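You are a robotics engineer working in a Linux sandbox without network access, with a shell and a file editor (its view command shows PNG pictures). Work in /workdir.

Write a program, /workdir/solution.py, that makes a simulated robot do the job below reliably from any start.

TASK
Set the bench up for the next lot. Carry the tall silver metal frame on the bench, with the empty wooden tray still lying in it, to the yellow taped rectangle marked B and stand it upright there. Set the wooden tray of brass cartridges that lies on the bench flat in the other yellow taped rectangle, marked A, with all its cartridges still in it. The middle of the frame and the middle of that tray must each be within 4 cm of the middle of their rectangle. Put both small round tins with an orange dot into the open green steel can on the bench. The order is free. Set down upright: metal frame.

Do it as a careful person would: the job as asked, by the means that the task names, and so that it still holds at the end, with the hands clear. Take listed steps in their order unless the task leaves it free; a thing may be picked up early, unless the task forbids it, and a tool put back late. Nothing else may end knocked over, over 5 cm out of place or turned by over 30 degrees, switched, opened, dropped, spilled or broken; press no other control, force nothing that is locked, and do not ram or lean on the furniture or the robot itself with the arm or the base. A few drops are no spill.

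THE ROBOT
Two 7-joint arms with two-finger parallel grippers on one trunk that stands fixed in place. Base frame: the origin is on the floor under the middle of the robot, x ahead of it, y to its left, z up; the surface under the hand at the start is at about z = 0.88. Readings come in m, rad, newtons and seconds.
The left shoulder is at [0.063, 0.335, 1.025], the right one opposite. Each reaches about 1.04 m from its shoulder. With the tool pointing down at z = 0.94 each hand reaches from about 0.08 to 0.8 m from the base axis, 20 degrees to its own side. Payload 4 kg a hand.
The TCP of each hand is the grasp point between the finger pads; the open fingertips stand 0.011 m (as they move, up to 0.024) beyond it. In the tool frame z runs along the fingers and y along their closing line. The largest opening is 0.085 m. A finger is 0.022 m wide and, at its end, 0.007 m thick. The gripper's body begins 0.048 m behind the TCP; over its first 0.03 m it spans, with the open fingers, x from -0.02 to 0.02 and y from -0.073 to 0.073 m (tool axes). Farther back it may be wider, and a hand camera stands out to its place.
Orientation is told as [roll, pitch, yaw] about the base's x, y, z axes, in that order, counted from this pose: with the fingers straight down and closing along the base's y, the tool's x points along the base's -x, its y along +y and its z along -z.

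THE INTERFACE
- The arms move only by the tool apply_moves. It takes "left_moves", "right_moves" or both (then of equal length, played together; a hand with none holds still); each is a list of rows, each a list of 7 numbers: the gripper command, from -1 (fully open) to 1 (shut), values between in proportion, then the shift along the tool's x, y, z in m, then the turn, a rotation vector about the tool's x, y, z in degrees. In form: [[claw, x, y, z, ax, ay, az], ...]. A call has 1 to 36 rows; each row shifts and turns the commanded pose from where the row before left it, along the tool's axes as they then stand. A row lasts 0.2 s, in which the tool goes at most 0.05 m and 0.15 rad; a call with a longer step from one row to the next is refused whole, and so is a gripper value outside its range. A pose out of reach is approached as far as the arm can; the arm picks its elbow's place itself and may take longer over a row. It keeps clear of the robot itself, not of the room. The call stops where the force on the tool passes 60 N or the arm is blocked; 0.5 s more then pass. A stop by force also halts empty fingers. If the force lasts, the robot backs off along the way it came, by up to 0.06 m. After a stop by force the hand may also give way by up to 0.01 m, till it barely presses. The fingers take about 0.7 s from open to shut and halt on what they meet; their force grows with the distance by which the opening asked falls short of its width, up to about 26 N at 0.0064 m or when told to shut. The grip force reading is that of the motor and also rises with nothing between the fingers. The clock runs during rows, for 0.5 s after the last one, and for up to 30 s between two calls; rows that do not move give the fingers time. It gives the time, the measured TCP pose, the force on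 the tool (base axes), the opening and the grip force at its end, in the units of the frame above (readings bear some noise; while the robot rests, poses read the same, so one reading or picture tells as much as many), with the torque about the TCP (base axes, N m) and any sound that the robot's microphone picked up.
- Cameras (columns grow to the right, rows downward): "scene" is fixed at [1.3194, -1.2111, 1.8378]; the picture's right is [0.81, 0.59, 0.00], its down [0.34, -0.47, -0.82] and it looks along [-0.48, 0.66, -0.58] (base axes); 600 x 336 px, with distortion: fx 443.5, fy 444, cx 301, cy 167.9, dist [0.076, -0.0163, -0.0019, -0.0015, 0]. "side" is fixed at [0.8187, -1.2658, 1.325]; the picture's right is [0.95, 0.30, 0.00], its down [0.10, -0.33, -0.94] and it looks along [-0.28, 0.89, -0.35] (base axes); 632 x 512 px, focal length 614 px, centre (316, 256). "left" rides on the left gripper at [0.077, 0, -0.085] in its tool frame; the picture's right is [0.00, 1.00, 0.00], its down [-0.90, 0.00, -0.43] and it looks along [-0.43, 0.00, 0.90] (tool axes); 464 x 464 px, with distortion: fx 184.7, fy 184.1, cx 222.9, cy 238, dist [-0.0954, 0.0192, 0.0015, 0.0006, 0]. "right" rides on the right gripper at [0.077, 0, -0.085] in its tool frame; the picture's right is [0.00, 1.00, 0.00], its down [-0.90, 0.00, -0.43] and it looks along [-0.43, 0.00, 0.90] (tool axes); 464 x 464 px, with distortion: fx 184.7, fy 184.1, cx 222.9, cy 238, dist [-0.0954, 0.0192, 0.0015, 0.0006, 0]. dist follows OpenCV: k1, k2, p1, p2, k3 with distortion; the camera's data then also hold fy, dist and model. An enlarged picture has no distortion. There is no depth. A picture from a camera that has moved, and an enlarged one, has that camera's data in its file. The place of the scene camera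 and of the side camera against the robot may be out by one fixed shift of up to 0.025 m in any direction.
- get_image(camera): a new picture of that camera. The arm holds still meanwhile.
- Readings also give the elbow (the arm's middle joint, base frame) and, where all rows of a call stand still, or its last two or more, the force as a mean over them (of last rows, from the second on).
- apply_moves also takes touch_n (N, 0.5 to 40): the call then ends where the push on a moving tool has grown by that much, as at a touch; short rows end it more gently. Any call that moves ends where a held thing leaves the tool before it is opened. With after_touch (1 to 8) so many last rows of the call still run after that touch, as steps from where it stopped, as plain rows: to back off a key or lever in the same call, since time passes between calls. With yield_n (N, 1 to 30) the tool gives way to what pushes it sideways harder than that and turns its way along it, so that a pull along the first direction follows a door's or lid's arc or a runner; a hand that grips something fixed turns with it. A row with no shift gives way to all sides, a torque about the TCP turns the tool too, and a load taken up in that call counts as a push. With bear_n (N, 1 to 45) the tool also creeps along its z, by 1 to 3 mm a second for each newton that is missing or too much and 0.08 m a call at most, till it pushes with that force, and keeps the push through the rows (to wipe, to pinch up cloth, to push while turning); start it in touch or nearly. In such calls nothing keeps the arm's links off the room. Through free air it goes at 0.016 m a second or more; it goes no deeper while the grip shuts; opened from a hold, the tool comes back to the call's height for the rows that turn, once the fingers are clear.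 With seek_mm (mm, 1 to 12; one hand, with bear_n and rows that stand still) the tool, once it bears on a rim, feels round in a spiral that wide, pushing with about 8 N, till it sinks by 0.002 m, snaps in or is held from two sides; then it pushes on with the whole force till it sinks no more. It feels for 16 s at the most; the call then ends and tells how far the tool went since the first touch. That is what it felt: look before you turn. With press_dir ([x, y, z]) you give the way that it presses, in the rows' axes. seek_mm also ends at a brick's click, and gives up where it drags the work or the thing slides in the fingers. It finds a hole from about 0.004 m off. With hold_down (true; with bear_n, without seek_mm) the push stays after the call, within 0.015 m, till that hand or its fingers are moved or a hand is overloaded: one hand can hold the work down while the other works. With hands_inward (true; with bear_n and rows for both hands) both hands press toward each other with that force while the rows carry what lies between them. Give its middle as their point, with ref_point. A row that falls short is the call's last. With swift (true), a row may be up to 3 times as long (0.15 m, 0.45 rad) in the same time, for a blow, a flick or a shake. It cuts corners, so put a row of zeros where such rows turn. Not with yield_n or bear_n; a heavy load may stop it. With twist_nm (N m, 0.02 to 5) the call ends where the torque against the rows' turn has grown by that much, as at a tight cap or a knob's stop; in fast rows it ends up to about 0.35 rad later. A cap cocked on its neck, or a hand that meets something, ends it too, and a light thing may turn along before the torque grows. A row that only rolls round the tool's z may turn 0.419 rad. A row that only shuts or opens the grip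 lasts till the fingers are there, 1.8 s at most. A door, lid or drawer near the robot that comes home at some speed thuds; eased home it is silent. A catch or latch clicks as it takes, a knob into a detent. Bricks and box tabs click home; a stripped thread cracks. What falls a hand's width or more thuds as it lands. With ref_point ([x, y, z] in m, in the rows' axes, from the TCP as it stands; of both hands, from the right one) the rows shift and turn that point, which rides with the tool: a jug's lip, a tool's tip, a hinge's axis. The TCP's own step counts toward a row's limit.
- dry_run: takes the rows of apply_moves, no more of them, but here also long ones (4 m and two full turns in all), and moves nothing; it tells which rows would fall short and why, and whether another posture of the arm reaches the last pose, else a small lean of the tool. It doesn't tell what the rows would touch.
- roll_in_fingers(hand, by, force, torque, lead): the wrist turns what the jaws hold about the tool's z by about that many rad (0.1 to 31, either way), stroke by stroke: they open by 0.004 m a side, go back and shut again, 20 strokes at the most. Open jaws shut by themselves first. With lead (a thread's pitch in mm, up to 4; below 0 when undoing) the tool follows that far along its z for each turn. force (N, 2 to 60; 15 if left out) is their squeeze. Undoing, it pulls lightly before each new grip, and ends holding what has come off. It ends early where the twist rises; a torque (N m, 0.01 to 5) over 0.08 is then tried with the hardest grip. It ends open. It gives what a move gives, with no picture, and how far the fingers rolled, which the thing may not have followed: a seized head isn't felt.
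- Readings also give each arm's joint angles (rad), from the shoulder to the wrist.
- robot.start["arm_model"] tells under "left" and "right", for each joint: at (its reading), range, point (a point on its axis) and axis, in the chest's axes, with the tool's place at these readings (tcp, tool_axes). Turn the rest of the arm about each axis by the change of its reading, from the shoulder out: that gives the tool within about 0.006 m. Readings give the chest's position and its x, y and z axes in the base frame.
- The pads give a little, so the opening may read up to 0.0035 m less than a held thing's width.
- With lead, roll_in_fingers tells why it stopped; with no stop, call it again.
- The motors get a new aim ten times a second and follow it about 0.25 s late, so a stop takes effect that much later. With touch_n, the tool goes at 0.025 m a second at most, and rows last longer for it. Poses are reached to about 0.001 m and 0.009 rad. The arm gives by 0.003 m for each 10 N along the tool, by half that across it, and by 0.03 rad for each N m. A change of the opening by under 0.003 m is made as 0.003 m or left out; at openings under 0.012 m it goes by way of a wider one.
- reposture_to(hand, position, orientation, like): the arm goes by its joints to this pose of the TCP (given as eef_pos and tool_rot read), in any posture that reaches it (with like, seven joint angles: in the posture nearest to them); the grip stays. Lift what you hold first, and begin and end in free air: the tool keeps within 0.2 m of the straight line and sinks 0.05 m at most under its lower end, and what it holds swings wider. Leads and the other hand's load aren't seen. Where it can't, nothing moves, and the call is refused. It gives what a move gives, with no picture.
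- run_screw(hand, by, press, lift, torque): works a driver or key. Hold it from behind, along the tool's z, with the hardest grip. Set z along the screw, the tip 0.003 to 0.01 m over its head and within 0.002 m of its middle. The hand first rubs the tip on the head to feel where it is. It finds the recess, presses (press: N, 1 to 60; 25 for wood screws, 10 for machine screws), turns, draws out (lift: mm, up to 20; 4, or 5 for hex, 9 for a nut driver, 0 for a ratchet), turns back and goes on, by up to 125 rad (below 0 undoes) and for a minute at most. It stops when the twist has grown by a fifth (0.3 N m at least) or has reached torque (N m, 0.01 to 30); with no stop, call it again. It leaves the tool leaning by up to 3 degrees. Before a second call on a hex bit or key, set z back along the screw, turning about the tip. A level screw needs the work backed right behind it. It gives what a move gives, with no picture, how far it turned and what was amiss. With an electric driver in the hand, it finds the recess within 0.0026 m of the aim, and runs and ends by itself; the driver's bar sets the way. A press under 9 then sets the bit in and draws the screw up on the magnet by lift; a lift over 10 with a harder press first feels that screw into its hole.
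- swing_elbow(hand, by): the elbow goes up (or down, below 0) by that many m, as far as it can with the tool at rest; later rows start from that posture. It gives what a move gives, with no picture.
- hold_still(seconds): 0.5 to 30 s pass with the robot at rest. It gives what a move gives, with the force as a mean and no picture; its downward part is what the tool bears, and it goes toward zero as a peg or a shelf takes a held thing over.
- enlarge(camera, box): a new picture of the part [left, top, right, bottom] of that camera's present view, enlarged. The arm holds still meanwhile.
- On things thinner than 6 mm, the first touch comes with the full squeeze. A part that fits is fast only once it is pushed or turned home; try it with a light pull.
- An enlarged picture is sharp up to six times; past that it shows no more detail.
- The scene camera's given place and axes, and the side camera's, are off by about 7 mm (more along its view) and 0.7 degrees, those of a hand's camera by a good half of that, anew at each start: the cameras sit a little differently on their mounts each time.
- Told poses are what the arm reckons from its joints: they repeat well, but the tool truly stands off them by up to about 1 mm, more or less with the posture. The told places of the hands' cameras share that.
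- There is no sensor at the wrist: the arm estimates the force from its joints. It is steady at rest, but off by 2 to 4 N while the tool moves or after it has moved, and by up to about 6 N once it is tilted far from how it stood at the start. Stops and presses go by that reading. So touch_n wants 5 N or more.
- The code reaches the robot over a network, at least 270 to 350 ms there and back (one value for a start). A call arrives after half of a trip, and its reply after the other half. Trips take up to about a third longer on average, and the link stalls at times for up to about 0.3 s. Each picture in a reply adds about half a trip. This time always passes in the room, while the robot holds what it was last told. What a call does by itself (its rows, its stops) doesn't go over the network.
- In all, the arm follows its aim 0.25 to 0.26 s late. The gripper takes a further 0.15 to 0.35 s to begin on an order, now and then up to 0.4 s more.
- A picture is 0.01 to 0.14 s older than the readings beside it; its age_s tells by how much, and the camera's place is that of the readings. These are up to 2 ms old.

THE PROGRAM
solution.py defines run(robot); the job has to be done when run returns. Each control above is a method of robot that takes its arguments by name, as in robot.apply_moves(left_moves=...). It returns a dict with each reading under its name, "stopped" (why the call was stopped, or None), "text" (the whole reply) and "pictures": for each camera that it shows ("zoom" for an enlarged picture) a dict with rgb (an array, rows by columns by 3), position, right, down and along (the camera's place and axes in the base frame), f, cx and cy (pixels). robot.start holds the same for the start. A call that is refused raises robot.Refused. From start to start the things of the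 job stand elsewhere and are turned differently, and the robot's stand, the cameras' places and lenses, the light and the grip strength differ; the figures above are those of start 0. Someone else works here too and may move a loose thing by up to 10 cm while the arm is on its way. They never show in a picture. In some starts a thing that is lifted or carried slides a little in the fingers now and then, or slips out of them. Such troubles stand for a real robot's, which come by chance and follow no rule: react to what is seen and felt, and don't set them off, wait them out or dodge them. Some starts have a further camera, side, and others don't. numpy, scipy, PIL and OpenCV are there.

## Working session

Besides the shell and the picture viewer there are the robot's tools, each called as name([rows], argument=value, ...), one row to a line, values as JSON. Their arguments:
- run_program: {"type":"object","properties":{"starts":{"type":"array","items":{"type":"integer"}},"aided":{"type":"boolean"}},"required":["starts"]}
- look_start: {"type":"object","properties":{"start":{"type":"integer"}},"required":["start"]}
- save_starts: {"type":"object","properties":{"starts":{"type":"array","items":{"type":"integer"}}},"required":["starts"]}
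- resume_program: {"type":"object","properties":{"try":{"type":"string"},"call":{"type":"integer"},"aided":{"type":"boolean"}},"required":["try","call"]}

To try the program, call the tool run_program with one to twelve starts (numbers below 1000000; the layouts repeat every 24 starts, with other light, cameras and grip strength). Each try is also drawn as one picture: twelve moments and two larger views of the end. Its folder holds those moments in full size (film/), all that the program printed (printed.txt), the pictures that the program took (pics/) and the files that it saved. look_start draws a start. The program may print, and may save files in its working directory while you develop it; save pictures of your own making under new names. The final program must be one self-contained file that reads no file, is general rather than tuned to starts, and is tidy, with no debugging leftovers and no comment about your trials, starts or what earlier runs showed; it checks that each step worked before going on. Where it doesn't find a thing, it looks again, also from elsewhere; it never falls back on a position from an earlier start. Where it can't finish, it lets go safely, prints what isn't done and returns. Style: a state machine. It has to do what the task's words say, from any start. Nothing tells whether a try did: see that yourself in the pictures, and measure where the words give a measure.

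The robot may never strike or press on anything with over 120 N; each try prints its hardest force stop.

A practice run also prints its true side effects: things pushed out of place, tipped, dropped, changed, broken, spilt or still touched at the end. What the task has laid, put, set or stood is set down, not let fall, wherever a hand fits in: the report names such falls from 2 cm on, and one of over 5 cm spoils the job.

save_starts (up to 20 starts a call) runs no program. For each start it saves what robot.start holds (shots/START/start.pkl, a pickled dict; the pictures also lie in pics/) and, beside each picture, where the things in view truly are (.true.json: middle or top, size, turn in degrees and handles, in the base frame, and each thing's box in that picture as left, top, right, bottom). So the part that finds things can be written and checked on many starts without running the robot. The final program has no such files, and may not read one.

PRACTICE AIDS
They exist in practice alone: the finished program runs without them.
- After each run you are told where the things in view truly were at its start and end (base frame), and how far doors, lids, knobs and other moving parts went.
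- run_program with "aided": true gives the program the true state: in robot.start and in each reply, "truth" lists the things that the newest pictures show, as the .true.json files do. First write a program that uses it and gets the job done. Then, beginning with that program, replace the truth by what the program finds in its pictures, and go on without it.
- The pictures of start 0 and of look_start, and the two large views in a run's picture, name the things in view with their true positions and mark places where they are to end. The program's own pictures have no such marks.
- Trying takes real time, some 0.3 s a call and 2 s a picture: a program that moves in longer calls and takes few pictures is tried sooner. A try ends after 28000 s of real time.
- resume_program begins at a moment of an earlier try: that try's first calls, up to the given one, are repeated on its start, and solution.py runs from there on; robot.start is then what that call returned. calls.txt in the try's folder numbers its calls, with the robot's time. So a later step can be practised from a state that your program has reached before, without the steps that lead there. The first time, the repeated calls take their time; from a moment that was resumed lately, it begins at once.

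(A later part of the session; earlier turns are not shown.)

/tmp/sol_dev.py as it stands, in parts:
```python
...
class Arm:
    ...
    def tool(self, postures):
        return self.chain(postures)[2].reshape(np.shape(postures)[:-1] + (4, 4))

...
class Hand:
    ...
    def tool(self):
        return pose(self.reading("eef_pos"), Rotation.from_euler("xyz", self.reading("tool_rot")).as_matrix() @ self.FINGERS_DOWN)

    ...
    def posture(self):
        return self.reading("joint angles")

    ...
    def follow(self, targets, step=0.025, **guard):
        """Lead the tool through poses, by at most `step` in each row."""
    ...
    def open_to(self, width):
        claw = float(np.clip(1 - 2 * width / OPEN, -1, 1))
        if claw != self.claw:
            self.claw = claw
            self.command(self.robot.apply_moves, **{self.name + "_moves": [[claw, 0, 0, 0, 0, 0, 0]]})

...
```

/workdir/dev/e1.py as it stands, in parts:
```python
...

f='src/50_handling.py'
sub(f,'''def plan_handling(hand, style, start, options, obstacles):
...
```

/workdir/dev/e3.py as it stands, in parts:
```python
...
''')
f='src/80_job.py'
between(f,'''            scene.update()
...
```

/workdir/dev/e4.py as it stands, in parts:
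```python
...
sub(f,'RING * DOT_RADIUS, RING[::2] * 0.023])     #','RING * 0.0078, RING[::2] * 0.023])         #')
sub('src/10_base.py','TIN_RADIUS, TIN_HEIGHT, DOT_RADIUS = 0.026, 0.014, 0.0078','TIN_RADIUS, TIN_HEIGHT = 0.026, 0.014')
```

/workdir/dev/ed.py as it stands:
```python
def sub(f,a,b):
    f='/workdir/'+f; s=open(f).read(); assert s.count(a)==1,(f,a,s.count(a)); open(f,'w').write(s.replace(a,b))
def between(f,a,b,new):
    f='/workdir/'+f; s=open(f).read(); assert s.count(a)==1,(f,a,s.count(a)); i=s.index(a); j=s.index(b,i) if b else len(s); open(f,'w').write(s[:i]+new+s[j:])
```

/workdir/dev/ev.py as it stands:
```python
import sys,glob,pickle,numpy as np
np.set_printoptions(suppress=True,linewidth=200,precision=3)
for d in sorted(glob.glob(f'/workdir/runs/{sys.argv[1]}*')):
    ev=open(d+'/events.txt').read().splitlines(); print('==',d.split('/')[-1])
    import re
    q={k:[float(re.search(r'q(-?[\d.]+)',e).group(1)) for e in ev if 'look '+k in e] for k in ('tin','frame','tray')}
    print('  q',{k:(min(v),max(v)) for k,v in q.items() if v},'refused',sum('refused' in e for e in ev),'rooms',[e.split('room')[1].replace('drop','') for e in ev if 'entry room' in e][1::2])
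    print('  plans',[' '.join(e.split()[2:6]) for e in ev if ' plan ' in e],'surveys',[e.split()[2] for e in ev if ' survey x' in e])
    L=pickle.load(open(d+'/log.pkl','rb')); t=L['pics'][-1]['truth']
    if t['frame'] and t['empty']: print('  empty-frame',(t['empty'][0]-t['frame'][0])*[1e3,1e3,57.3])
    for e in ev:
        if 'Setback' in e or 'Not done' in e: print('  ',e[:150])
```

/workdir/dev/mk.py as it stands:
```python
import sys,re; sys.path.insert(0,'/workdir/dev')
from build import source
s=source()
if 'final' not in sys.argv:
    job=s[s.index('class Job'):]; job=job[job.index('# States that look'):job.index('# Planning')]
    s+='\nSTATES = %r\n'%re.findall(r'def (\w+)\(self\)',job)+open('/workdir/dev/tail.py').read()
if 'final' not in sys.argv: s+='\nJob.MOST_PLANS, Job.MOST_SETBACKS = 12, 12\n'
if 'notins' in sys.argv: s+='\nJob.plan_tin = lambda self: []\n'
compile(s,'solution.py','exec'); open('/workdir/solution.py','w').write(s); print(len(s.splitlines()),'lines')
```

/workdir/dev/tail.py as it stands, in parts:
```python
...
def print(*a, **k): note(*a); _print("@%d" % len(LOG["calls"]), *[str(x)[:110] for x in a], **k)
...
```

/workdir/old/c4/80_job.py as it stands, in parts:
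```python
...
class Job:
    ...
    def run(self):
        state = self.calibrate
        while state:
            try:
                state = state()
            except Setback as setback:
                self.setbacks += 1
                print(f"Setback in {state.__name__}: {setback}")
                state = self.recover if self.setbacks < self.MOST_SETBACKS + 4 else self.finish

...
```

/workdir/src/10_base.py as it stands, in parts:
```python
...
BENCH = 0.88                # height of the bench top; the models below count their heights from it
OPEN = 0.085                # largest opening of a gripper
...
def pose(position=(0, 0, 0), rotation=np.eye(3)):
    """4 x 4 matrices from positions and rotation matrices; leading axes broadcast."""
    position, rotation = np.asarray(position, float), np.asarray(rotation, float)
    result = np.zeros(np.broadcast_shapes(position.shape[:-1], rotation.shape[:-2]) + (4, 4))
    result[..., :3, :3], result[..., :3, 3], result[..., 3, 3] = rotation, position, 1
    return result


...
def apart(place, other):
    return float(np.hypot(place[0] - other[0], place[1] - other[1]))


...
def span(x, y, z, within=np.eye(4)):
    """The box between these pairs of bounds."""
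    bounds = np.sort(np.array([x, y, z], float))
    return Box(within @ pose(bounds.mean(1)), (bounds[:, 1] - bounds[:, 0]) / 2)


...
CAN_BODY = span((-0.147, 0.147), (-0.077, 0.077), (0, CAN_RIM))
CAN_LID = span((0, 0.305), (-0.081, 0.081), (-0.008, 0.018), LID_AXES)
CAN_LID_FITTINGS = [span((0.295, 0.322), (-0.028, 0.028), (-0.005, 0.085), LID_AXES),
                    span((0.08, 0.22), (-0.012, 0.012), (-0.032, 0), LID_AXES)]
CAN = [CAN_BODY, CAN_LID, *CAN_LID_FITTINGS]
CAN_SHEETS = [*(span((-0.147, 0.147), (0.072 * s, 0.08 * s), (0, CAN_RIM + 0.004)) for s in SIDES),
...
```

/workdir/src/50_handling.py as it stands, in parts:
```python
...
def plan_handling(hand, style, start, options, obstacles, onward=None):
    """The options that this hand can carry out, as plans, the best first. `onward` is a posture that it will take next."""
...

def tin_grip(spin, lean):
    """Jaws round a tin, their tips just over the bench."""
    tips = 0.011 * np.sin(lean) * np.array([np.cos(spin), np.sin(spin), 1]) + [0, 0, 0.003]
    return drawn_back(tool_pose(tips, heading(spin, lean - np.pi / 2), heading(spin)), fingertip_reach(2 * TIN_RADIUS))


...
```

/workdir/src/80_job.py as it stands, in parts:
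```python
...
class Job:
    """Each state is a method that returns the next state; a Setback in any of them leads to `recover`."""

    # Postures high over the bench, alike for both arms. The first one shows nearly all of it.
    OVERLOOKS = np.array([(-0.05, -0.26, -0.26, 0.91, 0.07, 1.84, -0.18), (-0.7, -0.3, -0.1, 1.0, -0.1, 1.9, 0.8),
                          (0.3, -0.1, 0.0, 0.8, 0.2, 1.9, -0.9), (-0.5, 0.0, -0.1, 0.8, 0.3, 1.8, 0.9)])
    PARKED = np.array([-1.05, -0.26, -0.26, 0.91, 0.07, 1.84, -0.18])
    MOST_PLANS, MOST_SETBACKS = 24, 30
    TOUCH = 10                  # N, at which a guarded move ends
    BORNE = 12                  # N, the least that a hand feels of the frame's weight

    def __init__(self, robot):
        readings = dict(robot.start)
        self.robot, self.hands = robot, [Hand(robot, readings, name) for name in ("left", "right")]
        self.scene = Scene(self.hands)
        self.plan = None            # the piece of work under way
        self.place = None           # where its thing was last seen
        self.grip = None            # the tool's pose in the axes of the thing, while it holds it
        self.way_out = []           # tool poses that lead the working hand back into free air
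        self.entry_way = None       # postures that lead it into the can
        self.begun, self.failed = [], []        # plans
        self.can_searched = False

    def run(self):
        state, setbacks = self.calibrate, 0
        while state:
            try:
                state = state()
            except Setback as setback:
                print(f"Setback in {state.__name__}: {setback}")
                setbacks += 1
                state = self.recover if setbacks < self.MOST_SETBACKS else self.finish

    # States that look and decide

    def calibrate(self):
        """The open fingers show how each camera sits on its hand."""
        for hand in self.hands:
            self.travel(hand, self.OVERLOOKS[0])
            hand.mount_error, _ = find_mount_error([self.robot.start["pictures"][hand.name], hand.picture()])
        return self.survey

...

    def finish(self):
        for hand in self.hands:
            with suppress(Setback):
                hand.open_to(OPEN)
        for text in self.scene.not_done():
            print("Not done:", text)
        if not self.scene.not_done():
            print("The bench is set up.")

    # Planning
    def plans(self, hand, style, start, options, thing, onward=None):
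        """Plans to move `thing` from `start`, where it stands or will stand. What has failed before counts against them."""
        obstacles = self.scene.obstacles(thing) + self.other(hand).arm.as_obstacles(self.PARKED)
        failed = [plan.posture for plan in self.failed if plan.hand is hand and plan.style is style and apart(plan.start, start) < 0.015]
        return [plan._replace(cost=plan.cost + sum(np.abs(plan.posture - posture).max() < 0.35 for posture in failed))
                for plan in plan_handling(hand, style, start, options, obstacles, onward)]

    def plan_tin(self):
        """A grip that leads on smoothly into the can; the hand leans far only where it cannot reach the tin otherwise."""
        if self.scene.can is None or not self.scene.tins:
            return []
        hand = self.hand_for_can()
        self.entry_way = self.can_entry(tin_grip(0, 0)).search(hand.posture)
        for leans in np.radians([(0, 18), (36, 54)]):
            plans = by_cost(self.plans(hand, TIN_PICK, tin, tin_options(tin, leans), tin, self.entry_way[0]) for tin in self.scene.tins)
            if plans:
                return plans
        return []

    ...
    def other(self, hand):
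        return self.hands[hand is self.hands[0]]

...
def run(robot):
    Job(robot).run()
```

View /workdir/v/a.png

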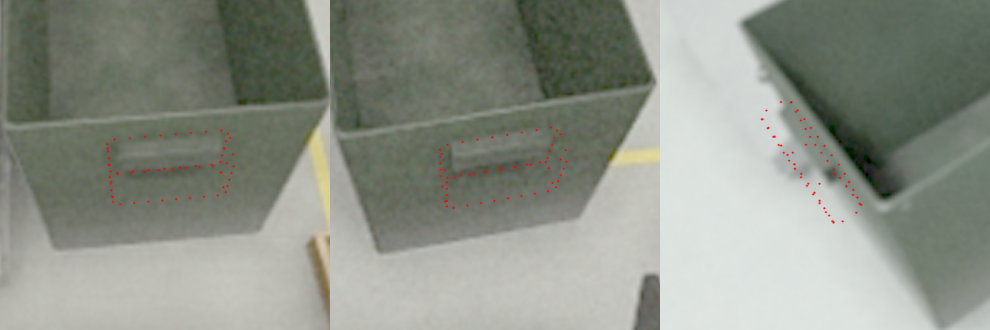

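```bash
cd /workdir/dev; cat > e6.py <<'E'
from ed import *
sub('src/10_base.py','''CAN = [CAN_BODY, CAN_LID, *CAN_LID_FITTINGS]''','''CAN_KEEPER = span((-0.168, -0.147), (-0.03, 0.03), (0.125, 0.165))
CAN = [CAN_BODY, CAN_KEEPER, CAN_LID, *CAN_LID_FITTINGS]''')
f='src/80_job.py'
between(f,'        failed = [plan.posture for plan','    def plan_tin','''        failed = [plan for plan in self.failed if plan.hand is hand and plan.style is style and apart(plan.start, start) < 0.015]
        return [plan._replace(cost=plan.cost + sum(likeness(plan, other) for other in failed))
                for plan in plan_handling(hand, style, start, options, obstacles, onward)]

''')
sub('src/50_handling.py','''def tin_grip(''','''def likeness(plan, other):
    """One for about the same grip, and one for about the same posture."""
    return int(np.abs(plan.option.grip - other.option.grip).max() < 0.2) + int(np.abs(plan.posture - other.posture).max() < 0.35)


def tin_grip(''')
between(f,'    def run(self):','    # States that look','''    def run(self):
        state = self.calibrate
        while state:
            try:
                state = state()
            except Setback as setback:
                print(f"Setback in {state.__name__}: {setback}")
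                self.setbacks += 1
                state = self.recover if self.setbacks < self.MOST_SETBACKS else self.finish

''')
sub(f,'        self.can_searched = False\n\n    def run','        self.setbacks, self.can_searched = 0, False\n\n    def run')
between(f,'    def finish(self):','        for text in','''    def finish(self):
        """What is still held now is lowered till something bears it."""
        for hand in self.hands:
            if hand.claw == 1:
                with suppress(Setback):
                    hand.follow(pose([0, 0, BENCH + 0.02 - hand.tool[2, 3]]) @ hand.tool, touch_n=self.TOUCH)
            with suppress(Setback):
                hand.open_to(OPEN)
''')
sub(f,'MOST_PLANS, MOST_SETBACKS = 24, 30','MOST_PLANS, MOST_SETBACKS = 24, 40')
sub(f,'''                self.setbacks += 1
                state = self.recover if self.setbacks <''','''                setbacks += 1
                state = self.recover if setbacks <''')
sub(f,'        state = self.calibrate\n','        state, setbacks = self.calibrate, 0\n')
sub(f,'self.setbacks, self.can_searched = 0, False','self.can_searched = False')
E
python3 e6.py; cd ..; sed -i 's/Job.MOST_PLANS, Job.MOST_SETBACKS = 12, 12/Job.MOST_PLANS, Job.MOST_SETBACKS = 14, 16/' dev/mk.py; python3 dev/mk.py
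```

```text
1755 lines
```

run_program(starts=[96,97,98,99,100,101,102,103,104,105,106,107])

```text
start 96: the program ran to its end; ended at 498 s after 201 calls; force stops 0; side effects: none; picture: runs/029_start96/film.png
truly, at the start (base frame, m): metal frame middle [0.376, -0.264, 1.045], turned 88.0 degrees; taped spot B top [0.75, 0.02, 0.88], turned -90.0 degrees; part-filled wooden tray middle [0.466, -0.674, 0.893], turned 122.0 degrees; taped spot A top [0.75, -0.25, 0.88], turned -90.0 degrees; orange-dot desiccant tin middle [0.42, 0.379, 0.887], turned 87.0 degrees; orange-dot desiccant tin middle [0.33, 0.29, 0.887], turned 123.0 degrees; empty wooden tray middle [0.376, -0.264, 0.897], turned 88.0 degrees
truly, at the end (base frame, m): metal frame middle [0.754, 0.007, 1.045], turned 64.0 degrees; taped spot B top [0.75, 0.02, 0.88], turned -90.0 degrees; part-filled wooden tray middle [0.749, -0.252, 0.893], turned 90.0 degrees; taped spot A top [0.75, -0.25, 0.88], turned -90.0 degrees; orange-dot desiccant tin middle [0.829, 0.189, 0.891], turned 79.0 degrees; lot 2208 steel can top [0.874, 0.211, 0.883], turned 94.0 degrees; orange-dot desiccant tin middle [0.892, 0.194, 0.891], turned 133.0 degrees
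truly, parts that move: can lid turns from 0 (shut) to 103 (open) degrees: 103 at the start, 103 to 103 on the way, 103 at the end; bench scale tare button slides from 0 (shut) to 2 (open) mm: -0 at the start, -0 to -0 on the way, -0 at the end; left bench drawer slides from 0 (shut) to 360 (open) mm: 0 at the start, 0 to 0 on the way, 0 at the end; can latch turns from 0 (shut) to 70 (open) degrees: -0 at the start, -0 to -0 on the way, -0 at the end; right bench drawer slides from 0 (shut) to 360 (open) mm: 0 at the start, 0 to 0 on the way, 0 at the end; grey belt start button slides from 0 (shut) to 4 (open) mm: -0 at the start, -0 to -0 on the way, -0 at the end; reset button slides from 0 (shut) to 4 (open) mm: -0 at the start, -0 to -0 on the way, -0 at the end
@201 The bench is set up.
real 599 cpu 84

start 97: the program ran to its end; ended at 339 s after 146 calls; force stops 0; side effects: none; picture: runs/029_start97/film.png
truly, at the start (base frame, m): metal frame middle [0.515, 0.041, 1.045], turned 30.0 degrees; taped spot B top [0.8, 0.07, 0.88], turned -90.0 degrees; part-filled wooden tray middle [0.643, -0.529, 0.893], turned -147.0 degrees; taped spot A top [0.8, -0.2, 0.88], turned -90.0 degrees; orange-dot desiccant tin middle [0.476, 0.313, 0.887], turned 11.0 degrees; orange-dot desiccant tin middle [0.555, 0.503, 0.887], turned 153.0 degrees; empty wooden tray middle [0.515, 0.041, 0.897], turned 30.0 degrees
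truly, at the end (base frame, m): metal frame middle [0.799, 0.076, 1.045], turned 63.0 degrees; taped spot B top [0.8, 0.07, 0.88], turned -90.0 degrees; part-filled wooden tray middle [0.803, -0.196, 0.893], turned -90.0 degrees; taped spot A top [0.8, -0.2, 0.88], turned -90.0 degrees; orange-dot desiccant tin middle [0.803, 0.289, 0.891], turned 14.0 degrees; lot 2208 steel can top [0.8, 0.31, 0.883], turned 90.0 degrees; orange-dot desiccant tin middle [0.742, 0.292, 0.891], turned 144.0 degrees
truly, parts that move: bench scale tare button slides from 0 (shut) to 2 (open) mm: -0 at the start, -0 to -0 on the way, -0 at the end; left bench drawer slides from 0 (shut) to 360 (open) mm: 0 at the start, 0 to 0 on the way, 0 at the end; can lid turns from 0 (shut) to 103 (open) degrees: 103 at the start, 103 to 103 on the way, 103 at the end; can latch turns from 0 (shut) to 70 (open) degrees: -0 at the start, -0 to -0 on the way, -0 at the end
@146 The bench is set up.
real 420 cpu 56

start 98: the program ran to its end; ended at 439 s after 192 calls; force stops 0; side effects: none; picture: runs/029_start98/film.png
truly, at the start (base frame, m): metal frame middle [0.422, 0.072, 1.045], turned 53.0 degrees; taped spot B top [0.75, 0.07, 0.88], turned -90.0 degrees; part-filled wooden tray middle [0.402, -0.443, 0.893], turned -143.0 degrees; taped spot A top [0.75, -0.2, 0.88], turned -90.0 degrees; orange-dot desiccant tin middle [0.374, 0.261, 0.887], turned -60.0 degrees; orange-dot desiccant tin middle [0.325, 0.344, 0.887], turned 74.0 degrees; empty wooden tray middle [0.422, 0.072, 0.897], turned 53.0 degrees
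truly, at the end (base frame, m): metal frame middle [0.745, 0.072, 1.045], turned 58.0 degrees; taped spot B top [0.75, 0.07, 0.88], turned -90.0 degrees; part-filled wooden tray middle [0.751, -0.2, 0.893], turned -90.0 degrees; taped spot A top [0.75, -0.2, 0.88], turned -90.0 degrees; orange-dot desiccant tin middle [0.755, 0.289, 0.891], turned 18.0 degrees; lot 2208 steel can top [0.75, 0.31, 0.883], turned 90.0 degrees; orange-dot desiccant tin middle [0.695, 0.29, 0.891], turned 78.0 degrees
truly, parts that move: bench scale tare button slides from 0 (shut) to 2 (open) mm: -0 at the start, -0 to -0 on the way, -0 at the end; left bench drawer slides from 0 (shut) to 360 (open) mm: 0 at the start, 0 to 0 on the way, 0 at the end; can lid turns from 0 (shut) to 103 (open) degrees: 103 at the start, 103 to 103 on the way, 103 at the end; can latch turns from 0 (shut) to 70 (open) degrees: -0 at the start, -0 to -0 on the way, -0 at the end
@192 The bench is set up.
real 532 cpu 73

start 99: the program ran to its end; ended at 424 s after 191 calls; force stops 0; side effects: none; picture: runs/029_start99/film.png
truly, at the start (base frame, m): metal frame middle [0.543, 0.007, 1.045], turned 71.0 degrees; taped spot B top [0.8, 0.02, 0.88], turned -90.0 degrees; part-filled wooden tray middle [0.466, -0.415, 0.893], turned -173.0 degrees; taped spot A top [0.8, -0.25, 0.88], turned -90.0 degrees; orange-dot desiccant tin middle [0.408, 0.352, 0.887], turned 129.0 degrees; orange-dot desiccant tin middle [0.561, 0.449, 0.887], turned 72.0 degrees; brass cartridge middle [0.452, -0.308, 0.893], turned -80.0 degrees; empty wooden tray middle [0.543, 0.007, 0.897], turned 71.0 degrees; brass cartridge middle [0.455, -0.329, 0.893], turned -80.0 degrees; brass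 cartridge middle [0.458, -0.351, 0.893], turned -80.0 degrees
truly, at the end (base frame, m): metal frame middle [0.795, 0.022, 1.045], turned 64.0 degrees; taped spot B top [0.8, 0.02, 0.88], turned -90.0 degrees; part-filled wooden tray middle [0.796, -0.25, 0.893], turned -91.0 degrees; taped spot A top [0.8, -0.25, 0.88], turned -90.0 degrees; orange-dot desiccant tin middle [0.794, 0.237, 0.891], turned 132.0 degrees; lot 2208 steel can top [0.8, 0.26, 0.883], turned 90.0 degrees; orange-dot desiccant tin middle [0.736, 0.237, 0.891], turned 46.0 degrees
truly, parts that move: bench scale tare button slides from 0 (shut) to 2 (open) mm: -0 at the start, -0 to -0 on the way, -0 at the end; left bench drawer slides from 0 (shut) to 360 (open) mm: 0 at the start, 0 to 0 on the way, 0 at the end; can lid turns from 0 (shut) to 103 (open) degrees: 103 at the start, 103 to 103 on the way, 103 at the end; can latch turns from 0 (shut) to 70 (open) degrees: -0 at the start, -0 to -0 on the way, -0 at the end
@191 The bench is set up.
real 519 cpu 69

start 100: the program ran to its end; ended at 500 s after 220 calls; force stops 0; side effects: none; picture: runs/029_start100/film.png
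truly, at the start (base frame, m): metal frame middle [0.524, 0.021, 1.045], turned -96.0 degrees; taped spot B top [0.8, 0.07, 0.88], turned -90.0 degrees; part-filled wooden tray middle [0.615, -0.627, 0.893], turned -83.0 degrees; taped spot A top [0.8, -0.2, 0.88], turned -90.0 degrees; orange-dot desiccant tin middle [0.496, 0.243, 0.887], turned -124.0 degrees; orange-dot desiccant tin middle [0.522, 0.411, 0.887], turned -111.0 degrees; empty wooden tray middle [0.524, 0.021, 0.897], turned -96.0 degrees
truly, at the end (base frame, m): metal frame middle [0.805, 0.067, 1.045], turned -64.0 degrees; taped spot B top [0.8, 0.07, 0.88], turned -90.0 degrees; part-filled wooden tray middle [0.8, -0.2, 0.893], turned -90.0 degrees; taped spot A top [0.8, -0.2, 0.88], turned -90.0 degrees; orange-dot desiccant tin middle [0.744, 0.287, 0.891], turned -115.0 degrees; lot 2208 steel can top [0.8, 0.31, 0.883], turned 90.0 degrees; orange-dot desiccant tin middle [0.8, 0.286, 0.891], turned -87.0 degrees
truly, parts that move: bench scale tare button slides from 0 (shut) to 2 (open) mm: -0 at the start, -0 to -0 on the way, -0 at the end; can latch turns from 0 (shut) to 70 (open) degrees: -0 at the start, -0 to -0 on the way, -0 at the end; can lid turns from 0 (shut) to 103 (open) degrees: 103 at the start, 103 to 103 on the way, 103 at the end; left bench drawer slides from 0 (shut) to 360 (open) mm: 0 at the start, 0 to 0 on the way, 0 at the end; right bench drawer slides from 0 (shut) to 360 (open) mm: 0 at the start, 0 to 0 on the way, 0 at the end
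@220 The bench is set up.
real 628 cpu 80

start 101: the program ran to its end; ended at 550 s after 245 calls; force stops 0; side effects: none; picture: runs/029_start101/film.png
truly, at the start (base frame, m): metal frame middle [0.429, 0.056, 1.045], turned -134.0 degrees; taped spot B top [0.75, 0.07, 0.88], turned -90.0 degrees; part-filled wooden tray middle [0.524, -0.532, 0.893], turned -110.0 degrees; taped spot A top [0.75, -0.2, 0.88], turned -90.0 degrees; orange-dot desiccant tin middle [0.494, 0.405, 0.887], turned -12.0 degrees; lot 2208 steel can top [0.75, 0.31, 0.883], turned 90.0 degrees; orange-dot desiccant tin middle [0.367, 0.292, 0.887], turned 107.0 degrees; empty wooden tray middle [0.429, 0.056, 0.897], turned -134.0 degrees
truly, at the end (base frame, m): metal frame middle [0.753, 0.077, 1.045], turned -116.0 degrees; taped spot B top [0.75, 0.07, 0.88], turned -90.0 degrees; part-filled wooden tray middle [0.752, -0.196, 0.893], turned -90.0 degrees; taped spot A top [0.75, -0.2, 0.88], turned -90.0 degrees; orange-dot desiccant tin middle [0.695, 0.29, 0.891], turned 4.0 degrees; lot 2208 steel can top [0.75, 0.31, 0.883], turned 90.0 degrees; orange-dot desiccant tin middle [0.758, 0.292, 0.891], turned 151.0 degrees
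truly, parts that move: bench scale tare button slides from 0 (shut) to 2 (open) mm: -0 at the start, -0 to -0 on the way, -0 at the end; left bench drawer slides from 0 (shut) to 360 (open) mm: 0 at the start, 0 to 0 on the way, 0 at the end; can lid turns from 0 (shut) to 103 (open) degrees: 103 at the start, 103 to 103 on the way, 103 at the end; can latch turns from 0 (shut) to 70 (open) degrees: -0 at the start, -0 to -0 on the way, -0 at the end
@34 bring_tin heard: thud
@34 Setback in bring_tin: stopped (left hand): the held thing left the tool; the commanded pose is now the measure
@58 Setback in bring_tin: stopped (left hand): the held thing left the tool; the commanded pose is now the measure
@245 The bench is set up.
real 646 cpu 104

start 102: the program ran to its end; ended at 343 s after 147 calls; force stops 0; side effects: none; picture: runs/029_start102/film.png
truly, at the start (base frame, m): metal frame middle [0.495, 0.044, 1.045], turned -16.0 degrees; taped spot B top [0.8, 0.12, 0.88], turned -90.0 degrees; part-filled wooden tray middle [0.593, -0.445, 0.893], turned -108.0 degrees; taped spot A top [0.8, -0.15, 0.88], turned -90.0 degrees; orange-dot desiccant tin middle [0.508, 0.467, 0.887], turned 0.0 degrees; lot 2208 steel can top [0.743, 0.325, 0.883], turned 95.0 degrees; orange-dot desiccant tin middle [0.495, 0.272, 0.887], turned -47.0 degrees; empty wooden tray middle [0.495, 0.044, 0.897], turned -16.0 degrees
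truly, at the end (base frame, m): metal frame middle [0.805, 0.099, 1.045], turned -58.0 degrees; taped spot B top [0.8, 0.12, 0.88], turned -90.0 degrees; part-filled wooden tray middle [0.803, -0.155, 0.893], turned -90.0 degrees; taped spot A top [0.8, -0.15, 0.88], turned -90.0 degrees; orange-dot desiccant tin middle [0.689, 0.302, 0.891], turned -51.0 degrees; lot 2208 steel can top [0.743, 0.325, 0.883], turned 95.0 degrees; orange-dot desiccant tin middle [0.748, 0.306, 0.891], turned -45.0 degrees
truly, parts that move: bench scale tare button slides from 0 (shut) to 2 (open) mm: -0 at the start, -0 to -0 on the way, -0 at the end; left bench drawer slides from 0 (shut) to 360 (open) mm: 0 at the start, 0 to 0 on the way, 0 at the end; can lid turns from 0 (shut) to 103 (open) degrees: 103 at the start, 103 to 103 on the way, 103 at the end; can latch turns from 0 (shut) to 70 (open) degrees: -0 at the start, -0 to -0 on the way, -0 at the end
@147 The bench is set up.
real 419 cpu 56

start 103: the program ran to its end; ended at 553 s after 238 calls; force stops 0; side effects: none; picture: runs/029_start103/film.png
truly, at the start (base frame, m): metal frame middle [0.408, 0.055, 1.045], turned 10.0 degrees; taped spot B top [0.75, 0.07, 0.88], turned -90.0 degrees; part-filled wooden tray middle [0.398, -0.438, 0.893], turned -170.0 degrees; taped spot A top [0.75, -0.2, 0.88], turned -90.0 degrees; orange-dot desiccant tin middle [0.471, 0.345, 0.887], turned 64.0 degrees; orange-dot desiccant tin middle [0.446, 0.456, 0.887], turned 36.0 degrees; can lid middle [0.588, 0.308, 1.209], turned to 103.0 degrees (shut 0.0, open 103.0); can latch middle [0.597, 0.308, 1.372], turned to -0.0 degrees (shut 0.0, open 70.0); empty wooden tray middle [0.408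, 0.055, 0.897], turned 10.0 degrees; brass cartridge middle [0.379, -0.332, 0.893], turned -77.0 degrees; brass cartridge middle [0.383, -0.353, 0.893], turned -77.0 degrees
truly, at the end (base frame, m): metal frame middle [0.754, 0.075, 1.045], turned -57.0 degrees; taped spot B top [0.75, 0.07, 0.88], turned -90.0 degrees; part-filled wooden tray middle [0.751, -0.196, 0.893], turned 91.0 degrees; taped spot A top [0.75, -0.2, 0.88], turned -90.0 degrees; orange-dot desiccant tin middle [0.765, 0.268, 0.891], turned 111.0 degrees; orange-dot desiccant tin middle [0.711, 0.274, 0.891], turned 50.0 degrees; can latch middle [0.597, 0.308, 1.372], turned to -0.0 degrees (shut 0.0, open 70.0); can lid middle [0.588, 0.308, 1.209], turned to 103.0 degrees (shut 0.0, open 103.0)
truly, parts that move: can lid turns from 0 (shut) to 103 (open) degrees: 103 at the start, 103 to 103 on the way, 103 at the end; can latch turns from 0 (shut) to 70 (open) degrees: -0 at the start, -0 to -0 on the way, -0 at the end; bench scale tare button slides from 0 (shut) to 2 (open) mm: -0 at the start, -0 to -0 on the way, -0 at the end; left bench drawer slides from 0 (shut) to 360 (open) mm: 0 at the start, 0 to 0 on the way, 0 at the end; spray bottle trigger turns from 0 (shut) to 20 (open) degrees: -0 at the start, -0 to -0 on the way, -0 at the end; right bench drawer slides from 0 (shut) to 360 (open) mm: 0 at the start, 0 to 0 on the way, 0 at the end; grey belt start button slides from 0 (shut) to 4 (open) mm: -0 at the start, -0 to -0 on the way, -0 at the end
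@238 The bench is set up.
real 650 cpu 107

start 104: the program ran to its end; ended at 380 s after 156 calls; force stops 0; side effects: none; picture: runs/029_start104/film.png
truly, at the start (base frame, m): metal frame middle [0.424, -0.213, 1.045], turned 4.0 degrees; taped spot B top [0.8, 0.07, 0.88], turned -90.0 degrees; part-filled wooden tray middle [0.556, -0.474, 0.893], turned 34.0 degrees; taped spot A top [0.8, -0.2, 0.88], turned -90.0 degrees; orange-dot desiccant tin middle [0.61, 0.1, 0.887], turned 46.0 degrees; lot 2208 steel can top [0.8, 0.31, 0.883], turned 90.0 degrees; orange-dot desiccant tin middle [0.462, 0.108, 0.887], turned -155.0 degrees; empty wooden tray middle [0.424, -0.213, 0.897], turned 4.0 degrees
truly, at the end (base frame, m): metal frame middle [0.799, 0.071, 1.045], turned 64.0 degrees; taped spot B top [0.8, 0.07, 0.88], turned -90.0 degrees; part-filled wooden tray middle [0.8, -0.2, 0.893], turned 90.0 degrees; taped spot A top [0.8, -0.2, 0.88], turned -90.0 degrees; orange-dot desiccant tin middle [0.745, 0.289, 0.891], turned 81.0 degrees; lot 2208 steel can top [0.8, 0.31, 0.883], turned 90.0 degrees; orange-dot desiccant tin middle [0.801, 0.294, 0.891], turned -99.0 degrees
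truly, parts that move: can lid turns from 0 (shut) to 103 (open) degrees: 103 at the start, 103 to 103 on the way, 103 at the end; can latch turns from 0 (shut) to 70 (open) degrees: -0 at the start, -0 to -0 on the way, -0 at the end; bench scale tare button slides from 0 (shut) to 2 (open) mm: -0 at the start, -0 to -0 on the way, -0 at the end; left bench drawer slides from 0 (shut) to 360 (open) mm: 0 at the start, 0 to 0 on the way, 0 at the end
@156 The bench is set up.
real 436 cpu 53

start 105: the program ran to its end; ended at 524 s after 241 calls; force stops 0; side effects: none; picture: runs/029_start105/film.png
truly, at the start (base frame, m): metal frame middle [0.403, -0.196, 1.045], turned 36.0 degrees; taped spot B top [0.75, 0.07, 0.88], turned -90.0 degrees; part-filled wooden tray middle [0.416, -0.465, 0.893], turned 133.0 degrees; taped spot A top [0.75, -0.2, 0.88], turned -90.0 degrees; orange-dot desiccant tin middle [0.401, 0.065, 0.887], turned -149.0 degrees; lot 2208 steel can top [0.75, 0.31, 0.883], turned 90.0 degrees; orange-dot desiccant tin middle [0.377, 0.362, 0.887], turned 69.0 degrees; empty wooden tray middle [0.403, -0.196, 0.897], turned 36.0 degrees
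truly, at the end (base frame, m): metal frame middle [0.748, 0.072, 1.045], turned 65.0 degrees; taped spot B top [0.75, 0.07, 0.88], turned -90.0 degrees; part-filled wooden tray middle [0.75, -0.201, 0.893], turned 90.0 degrees; taped spot A top [0.75, -0.2, 0.88], turned -90.0 degrees; orange-dot desiccant tin middle [0.753, 0.29, 0.891], turned -109.0 degrees; lot 2208 steel can top [0.75, 0.31, 0.883], turned 90.0 degrees; orange-dot desiccant tin middle [0.696, 0.287, 0.891], turned 71.0 degrees
truly, parts that move: can lid turns from 0 (shut) to 103 (open) degrees: 103 at the start, 103 to 103 on the way, 103 at the end; can latch turns from 0 (shut) to 70 (open) degrees: -0 at the start, -0 to -0 on the way, -0 at the end; bench scale tare button slides from 0 (shut) to 2 (open) mm: -0 at the start, -0 to -0 on the way, -0 at the end; right bench drawer slides from 0 (shut) to 360 (open) mm: 0 at the start, 0 to 0 on the way, 0 at the end; reset button slides from 0 (shut) to 4 (open) mm: -0 at the start, -0 to -0 on the way, -0 at the end
@241 The bench is set up.
real 636 cpu 88

start 106: the program ran to its end; ended at 533 s after 228 calls; force stops 0; side effects: none; picture: runs/029_start106/film.png
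truly, at the start (base frame, m): metal frame middle [0.494, -0.187, 1.045], turned -72.0 degrees; taped spot B top [0.8, 0.07, 0.88], turned -90.0 degrees; part-filled wooden tray middle [0.559, -0.465, 0.893], turned 74.0 degrees; taped spot A top [0.8, -0.2, 0.88], turned -90.0 degrees; orange-dot desiccant tin middle [0.494, 0.134, 0.887], turned 151.0 degrees; lot 2208 steel can top [0.822, 0.267, 0.883], turned -88.0 degrees; orange-dot desiccant tin middle [0.428, 0.491, 0.887], turned -164.0 degrees; can lid middle [0.632, 0.261, 1.209], turned to 103.0 degrees (shut 0.0, open 103.0); can latch middle [0.64, 0.261, 1.372], turned to -0.0 degrees (shut 0.0, open 70.0); empty wooden tray middle [0.494, -0.187, 0.897], turned -72.0 degrees
truly, at the end (base frame, m): metal frame middle [0.8, 0.053, 1.045], turned -63.0 degrees; taped spot B top [0.8, 0.07, 0.88], turned -90.0 degrees; part-filled wooden tray middle [0.797, -0.2, 0.893], turned 90.0 degrees; taped spot A top [0.8, -0.2, 0.88], turned -90.0 degrees; orange-dot desiccant tin middle [0.759, 0.227, 0.891], turned 177.0 degrees; lot 2208 steel can top [0.822, 0.267, 0.883], turned -88.0 degrees; orange-dot desiccant tin middle [0.755, 0.23, 0.905], turned -157.0 degrees; can latch middle [0.64, 0.261, 1.372], turned to -0.0 degrees (shut 0.0, open 70.0); can lid middle [0.632, 0.261, 1.209], turned to 103.0 degrees (shut 0.0, open 103.0)
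truly, parts that move: can lid turns from 0 (shut) to 103 (open) degrees: 103 at the start, 103 to 103 on the way, 103 at the end; can latch turns from 0 (shut) to 70 (open) degrees: -0 at the start, -0 to -0 on the way, -0 at the end; bench scale tare button slides from 0 (shut) to 2 (open) mm: -0 at the start, -0 to -0 on the way, -0 at the end; left bench drawer slides from 0 (shut) to 360 (open) mm: 0 at the start, 0 to 0 on the way, 0 at the end
@39 bring_tin heard: thud
@39 Setback in bring_tin: stopped in row 8 (left hand): the held thing left the tool; the commanded pose is now th
@228 The bench is set up.
real 639 cpu 103

start 107: the program ran to its end; ended at 357 s after 154 calls; force stops 0; side effects: none; picture: runs/029_start107/film.png
truly, at the start (base frame, m): metal frame middle [0.533, 0.038, 1.045], turned -27.0 degrees; taped spot B top [0.8, 0.12, 0.88], turned -90.0 degrees; part-filled wooden tray middle [0.704, -0.395, 0.893], turned 87.0 degrees; taped spot A top [0.8, -0.15, 0.88], turned -90.0 degrees; orange-dot desiccant tin middle [0.534, 0.415, 0.887], turned -152.0 degrees; lot 2208 steel can top [0.837, 0.328, 0.883], turned 86.0 degrees; orange-dot desiccant tin middle [0.481, 0.178, 0.887], turned 3.0 degrees; empty wooden tray middle [0.533, 0.038, 0.897], turned -27.0 degrees
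truly, at the end (base frame, m): metal frame middle [0.798, 0.104, 1.045], turned -58.0 degrees; taped spot B top [0.8, 0.12, 0.88], turned -90.0 degrees; part-filled wooden tray middle [0.803, -0.153, 0.893], turned 90.0 degrees; taped spot A top [0.8, -0.15, 0.88], turned -90.0 degrees; orange-dot desiccant tin middle [0.777, 0.313, 0.891], turned -149.0 degrees; lot 2208 steel can top [0.837, 0.328, 0.883], turned 86.0 degrees; orange-dot desiccant tin middle [0.829, 0.339, 0.891], turned -114.0 degrees
truly, parts that move: bench scale tare button slides from 0 (shut) to 2 (open) mm: -0 at the start, -0 to -0 on the way, -0 at the end; left bench drawer slides from 0 (shut) to 360 (open) mm: 0 at the start, 0 to 0 on the way, 0 at the end; can lid turns from 0 (shut) to 103 (open) degrees: 103 at the start, 103 to 103 on the way, 103 at the end; can latch turns from 0 (shut) to 70 (open) degrees: -0 at the start, -0 to -0 on the way, -0 at the end
@154 The bench is set up.
real 416 cpu 58
```

```bash
cd /workdir; python3 dev/ev.py 029 | cut -c1-210
```

```text
== 029_start100
  q {'tin': (0.71, 0.83), 'frame': (0.33, 0.54), 'tray': (0.67, 0.71)} refused 0 rooms [' [ 9. 31.]  0.010', ' [ 9. 31.]  0.011']
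  plans ['tin 0.051 left 2.1', 'tin 0.051 left 2.3', 'frame 0.064 left 6.2', 'frame 0.057 right 4.9', 'tray 0.004 right 2.9'] surveys ['x4', 'x1', 'x1', 'x1', 'x1', 'x1']
== 029_start101
  q {'tin': (0.64, 0.81), 'frame': (0.38, 0.5), 'tray': (0.66, 0.74)} refused 0 rooms [' [ 9. 35.]  0.010', ' [ 9. 35.]  0.010', ' [ 9. 38.]  0.010']
  plans ['tin 0.051 left 2.2', 'tin 0.051 left 2.5', 'tin 0.051 left 1.9', 'tin 0.051 left 10.4', 'frame 0.064 right 6.0', 'frame 0.057 left 4.9', 'tray 0.004 right 2.3'] surveys ['x1', 'x1', 'x1', 'x1', 'x1', 
   @34 Setback in bring_tin: stopped (left hand): the held thing left the tool; the commanded pose is now the measured one
   @58 Setback in bring_tin: stopped (left hand): the held thing left the tool; the commanded pose is now the measured one
== 029_start102
  q {'tin': (0.77, 0.84), 'frame': (0.34, 0.52), 'tray': (0.67, 0.69)} refused 0 rooms [' [ 9. 61.]  0.010', ' [ 9. 58.]  0.012']
  plans ['tin 0.051 left 2.0', 'tin 0.051 left 2.7', 'frame 0.057 right 5.1', 'tray 0.004 right 3.4'] surveys ['x1', 'x1', 'x1', 'x1', 'x1']
== 029_start103
  q {'tin': (0.59, 0.72), 'frame': (0.3, 0.52), 'tray': (0.71, 0.77)} refused 0 rooms [' [4. 7.]  0.017', ' [4. 5.]  0.018']
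  plans ['tin 0.051 left 2.8', 'tin 0.051 left 3.4', 'frame 0.064 left 6.5', 'frame 0.057 right 5.4', 'tray 0.004 right 3.2'] surveys ['x1', 'x1', 'x1', 'x2', 'x2', 'x2']
== 029_start104
  q {'tin': (0.67, 0.83), 'frame': (0.46, 0.52), 'tray': (0.61, 0.66)} refused 0 rooms [' [ 9. 30.]  0.010', ' [ 9. 26.]  0.012']
  plans ['tin 0.051 left 2.0', 'tin 0.051 left 2.2', 'frame 0.057 left 4.3', 'tray 0.004 right 2.6'] surveys ['x1', 'x1', 'x1', 'x1', 'x1']
== 029_start105
  q {'tin': (0.69, 0.81), 'frame': (0.32, 0.53), 'tray': (0.72, 0.74)} refused 0 rooms [' [ 9. 30.]  0.010', ' [10. 29.]  0.010']
  plans ['tin 0.051 left 2.1', 'tin 0.051 left 2.8', 'frame 0.064 right 5.6', 'frame 0.057 left 4.5', 'tray 0.004 right 2.6'] surveys ['x2', 'x2', 'x2', 'x1', 'x1', 'x1']
== 029_start106
  q {'tin': (0.63, 0.83), 'frame': (0.32, 0.5), 'tray': (0.66, 0.68)} refused 0 rooms [' [3. 4.]  0.019', ' [3. 5.]  0.025']
  plans ['tin 0.051 left 2.5', 'tin 0.051 left 2.4', 'tin 0.051 left 2.9', 'frame 0.064 right 7.0', 'frame 0.057 right 6.0', 'tray 0.004 right 2.1'] surveys ['x1', 'x1', 'x1', 'x1', 'x1', 'x1', 'x1']
   @39 Setback in bring_tin: stopped in row 8 (left hand): the held thing left the tool; the commanded pose is now the measured one
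== 029_start107
  q {'tin': (0.68, 0.84), 'frame': (0.39, 0.5), 'tray': (0.72, 0.73)} refused 0 rooms [' [ 9. 57.]  0.011', ' [ 9. 57.]  0.010']
  plans ['tin 0.051 left 2.2', 'tin 0.051 left 9.1', 'frame 0.057 right 6.1', 'tray 0.004 right 1.9'] surveys ['x1', 'x1', 'x1', 'x1', 'x1']
== 029_start96
  q {'tin': (0.63, 0.81), 'frame': (0.38, 0.53), 'tray': (0.73, 0.74)} refused 0 rooms [' [ 9. 79.]  0.011', ' [ 9. 61.]  0.015']
  plans ['tin 0.051 left 2.7', 'tin 0.051 left 4.2', 'frame 0.064 right 7.8', 'frame 0.057 left 6.8', 'tray 0.004 right 2.4'] surveys ['x1', 'x1', 'x1', 'x1', 'x1', 'x1']
== 029_start97
  q {'tin': (0.7, 0.85), 'frame': (0.45, 0.56), 'tray': (0.64, 0.66)} refused 0 rooms [' [ 9. 34.]  0.010', ' [ 9. 36.]  0.013']
  plans ['tin 0.051 left 2.0', 'tin 0.051 left 2.0', 'frame 0.057 left 4.2', 'tray 0.004 right 3.0'] surveys ['x1', 'x1', 'x1', 'x1', 'x1']
== 029_start98
  q {'tin': (0.62, 0.79), 'frame': (0.33, 0.52), 'tray': (0.66, 0.69)} refused 0 rooms [' [ 9. 29.]  0.010', ' [ 9. 30.]  0.011']
  plans ['tin 0.051 left 2.3', 'tin 0.051 left 3.3', 'frame 0.064 right 5.9', 'frame 0.057 left 4.9', 'tray 0.004 right 2.9'] surveys ['x1', 'x1', 'x1', 'x1', 'x1', 'x1']
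== 029_start99
  q {'tin': (0.7, 0.82), 'frame': (0.37, 0.53), 'tray': (0.72, 0.73)} refused 0 rooms [' [ 9. 29.]  0.010', ' [ 9. 30.]  0.011']
  plans ['tin 0.051 left 2.1', 'tin 0.051 left 2.5', 'frame 0.064 right 5.5', 'frame 0.057 left 4.7', 'tray 0.004 right 3.1'] surveys ['x1', 'x1', 'x1', 'x1', 'x1', 'x1']
```

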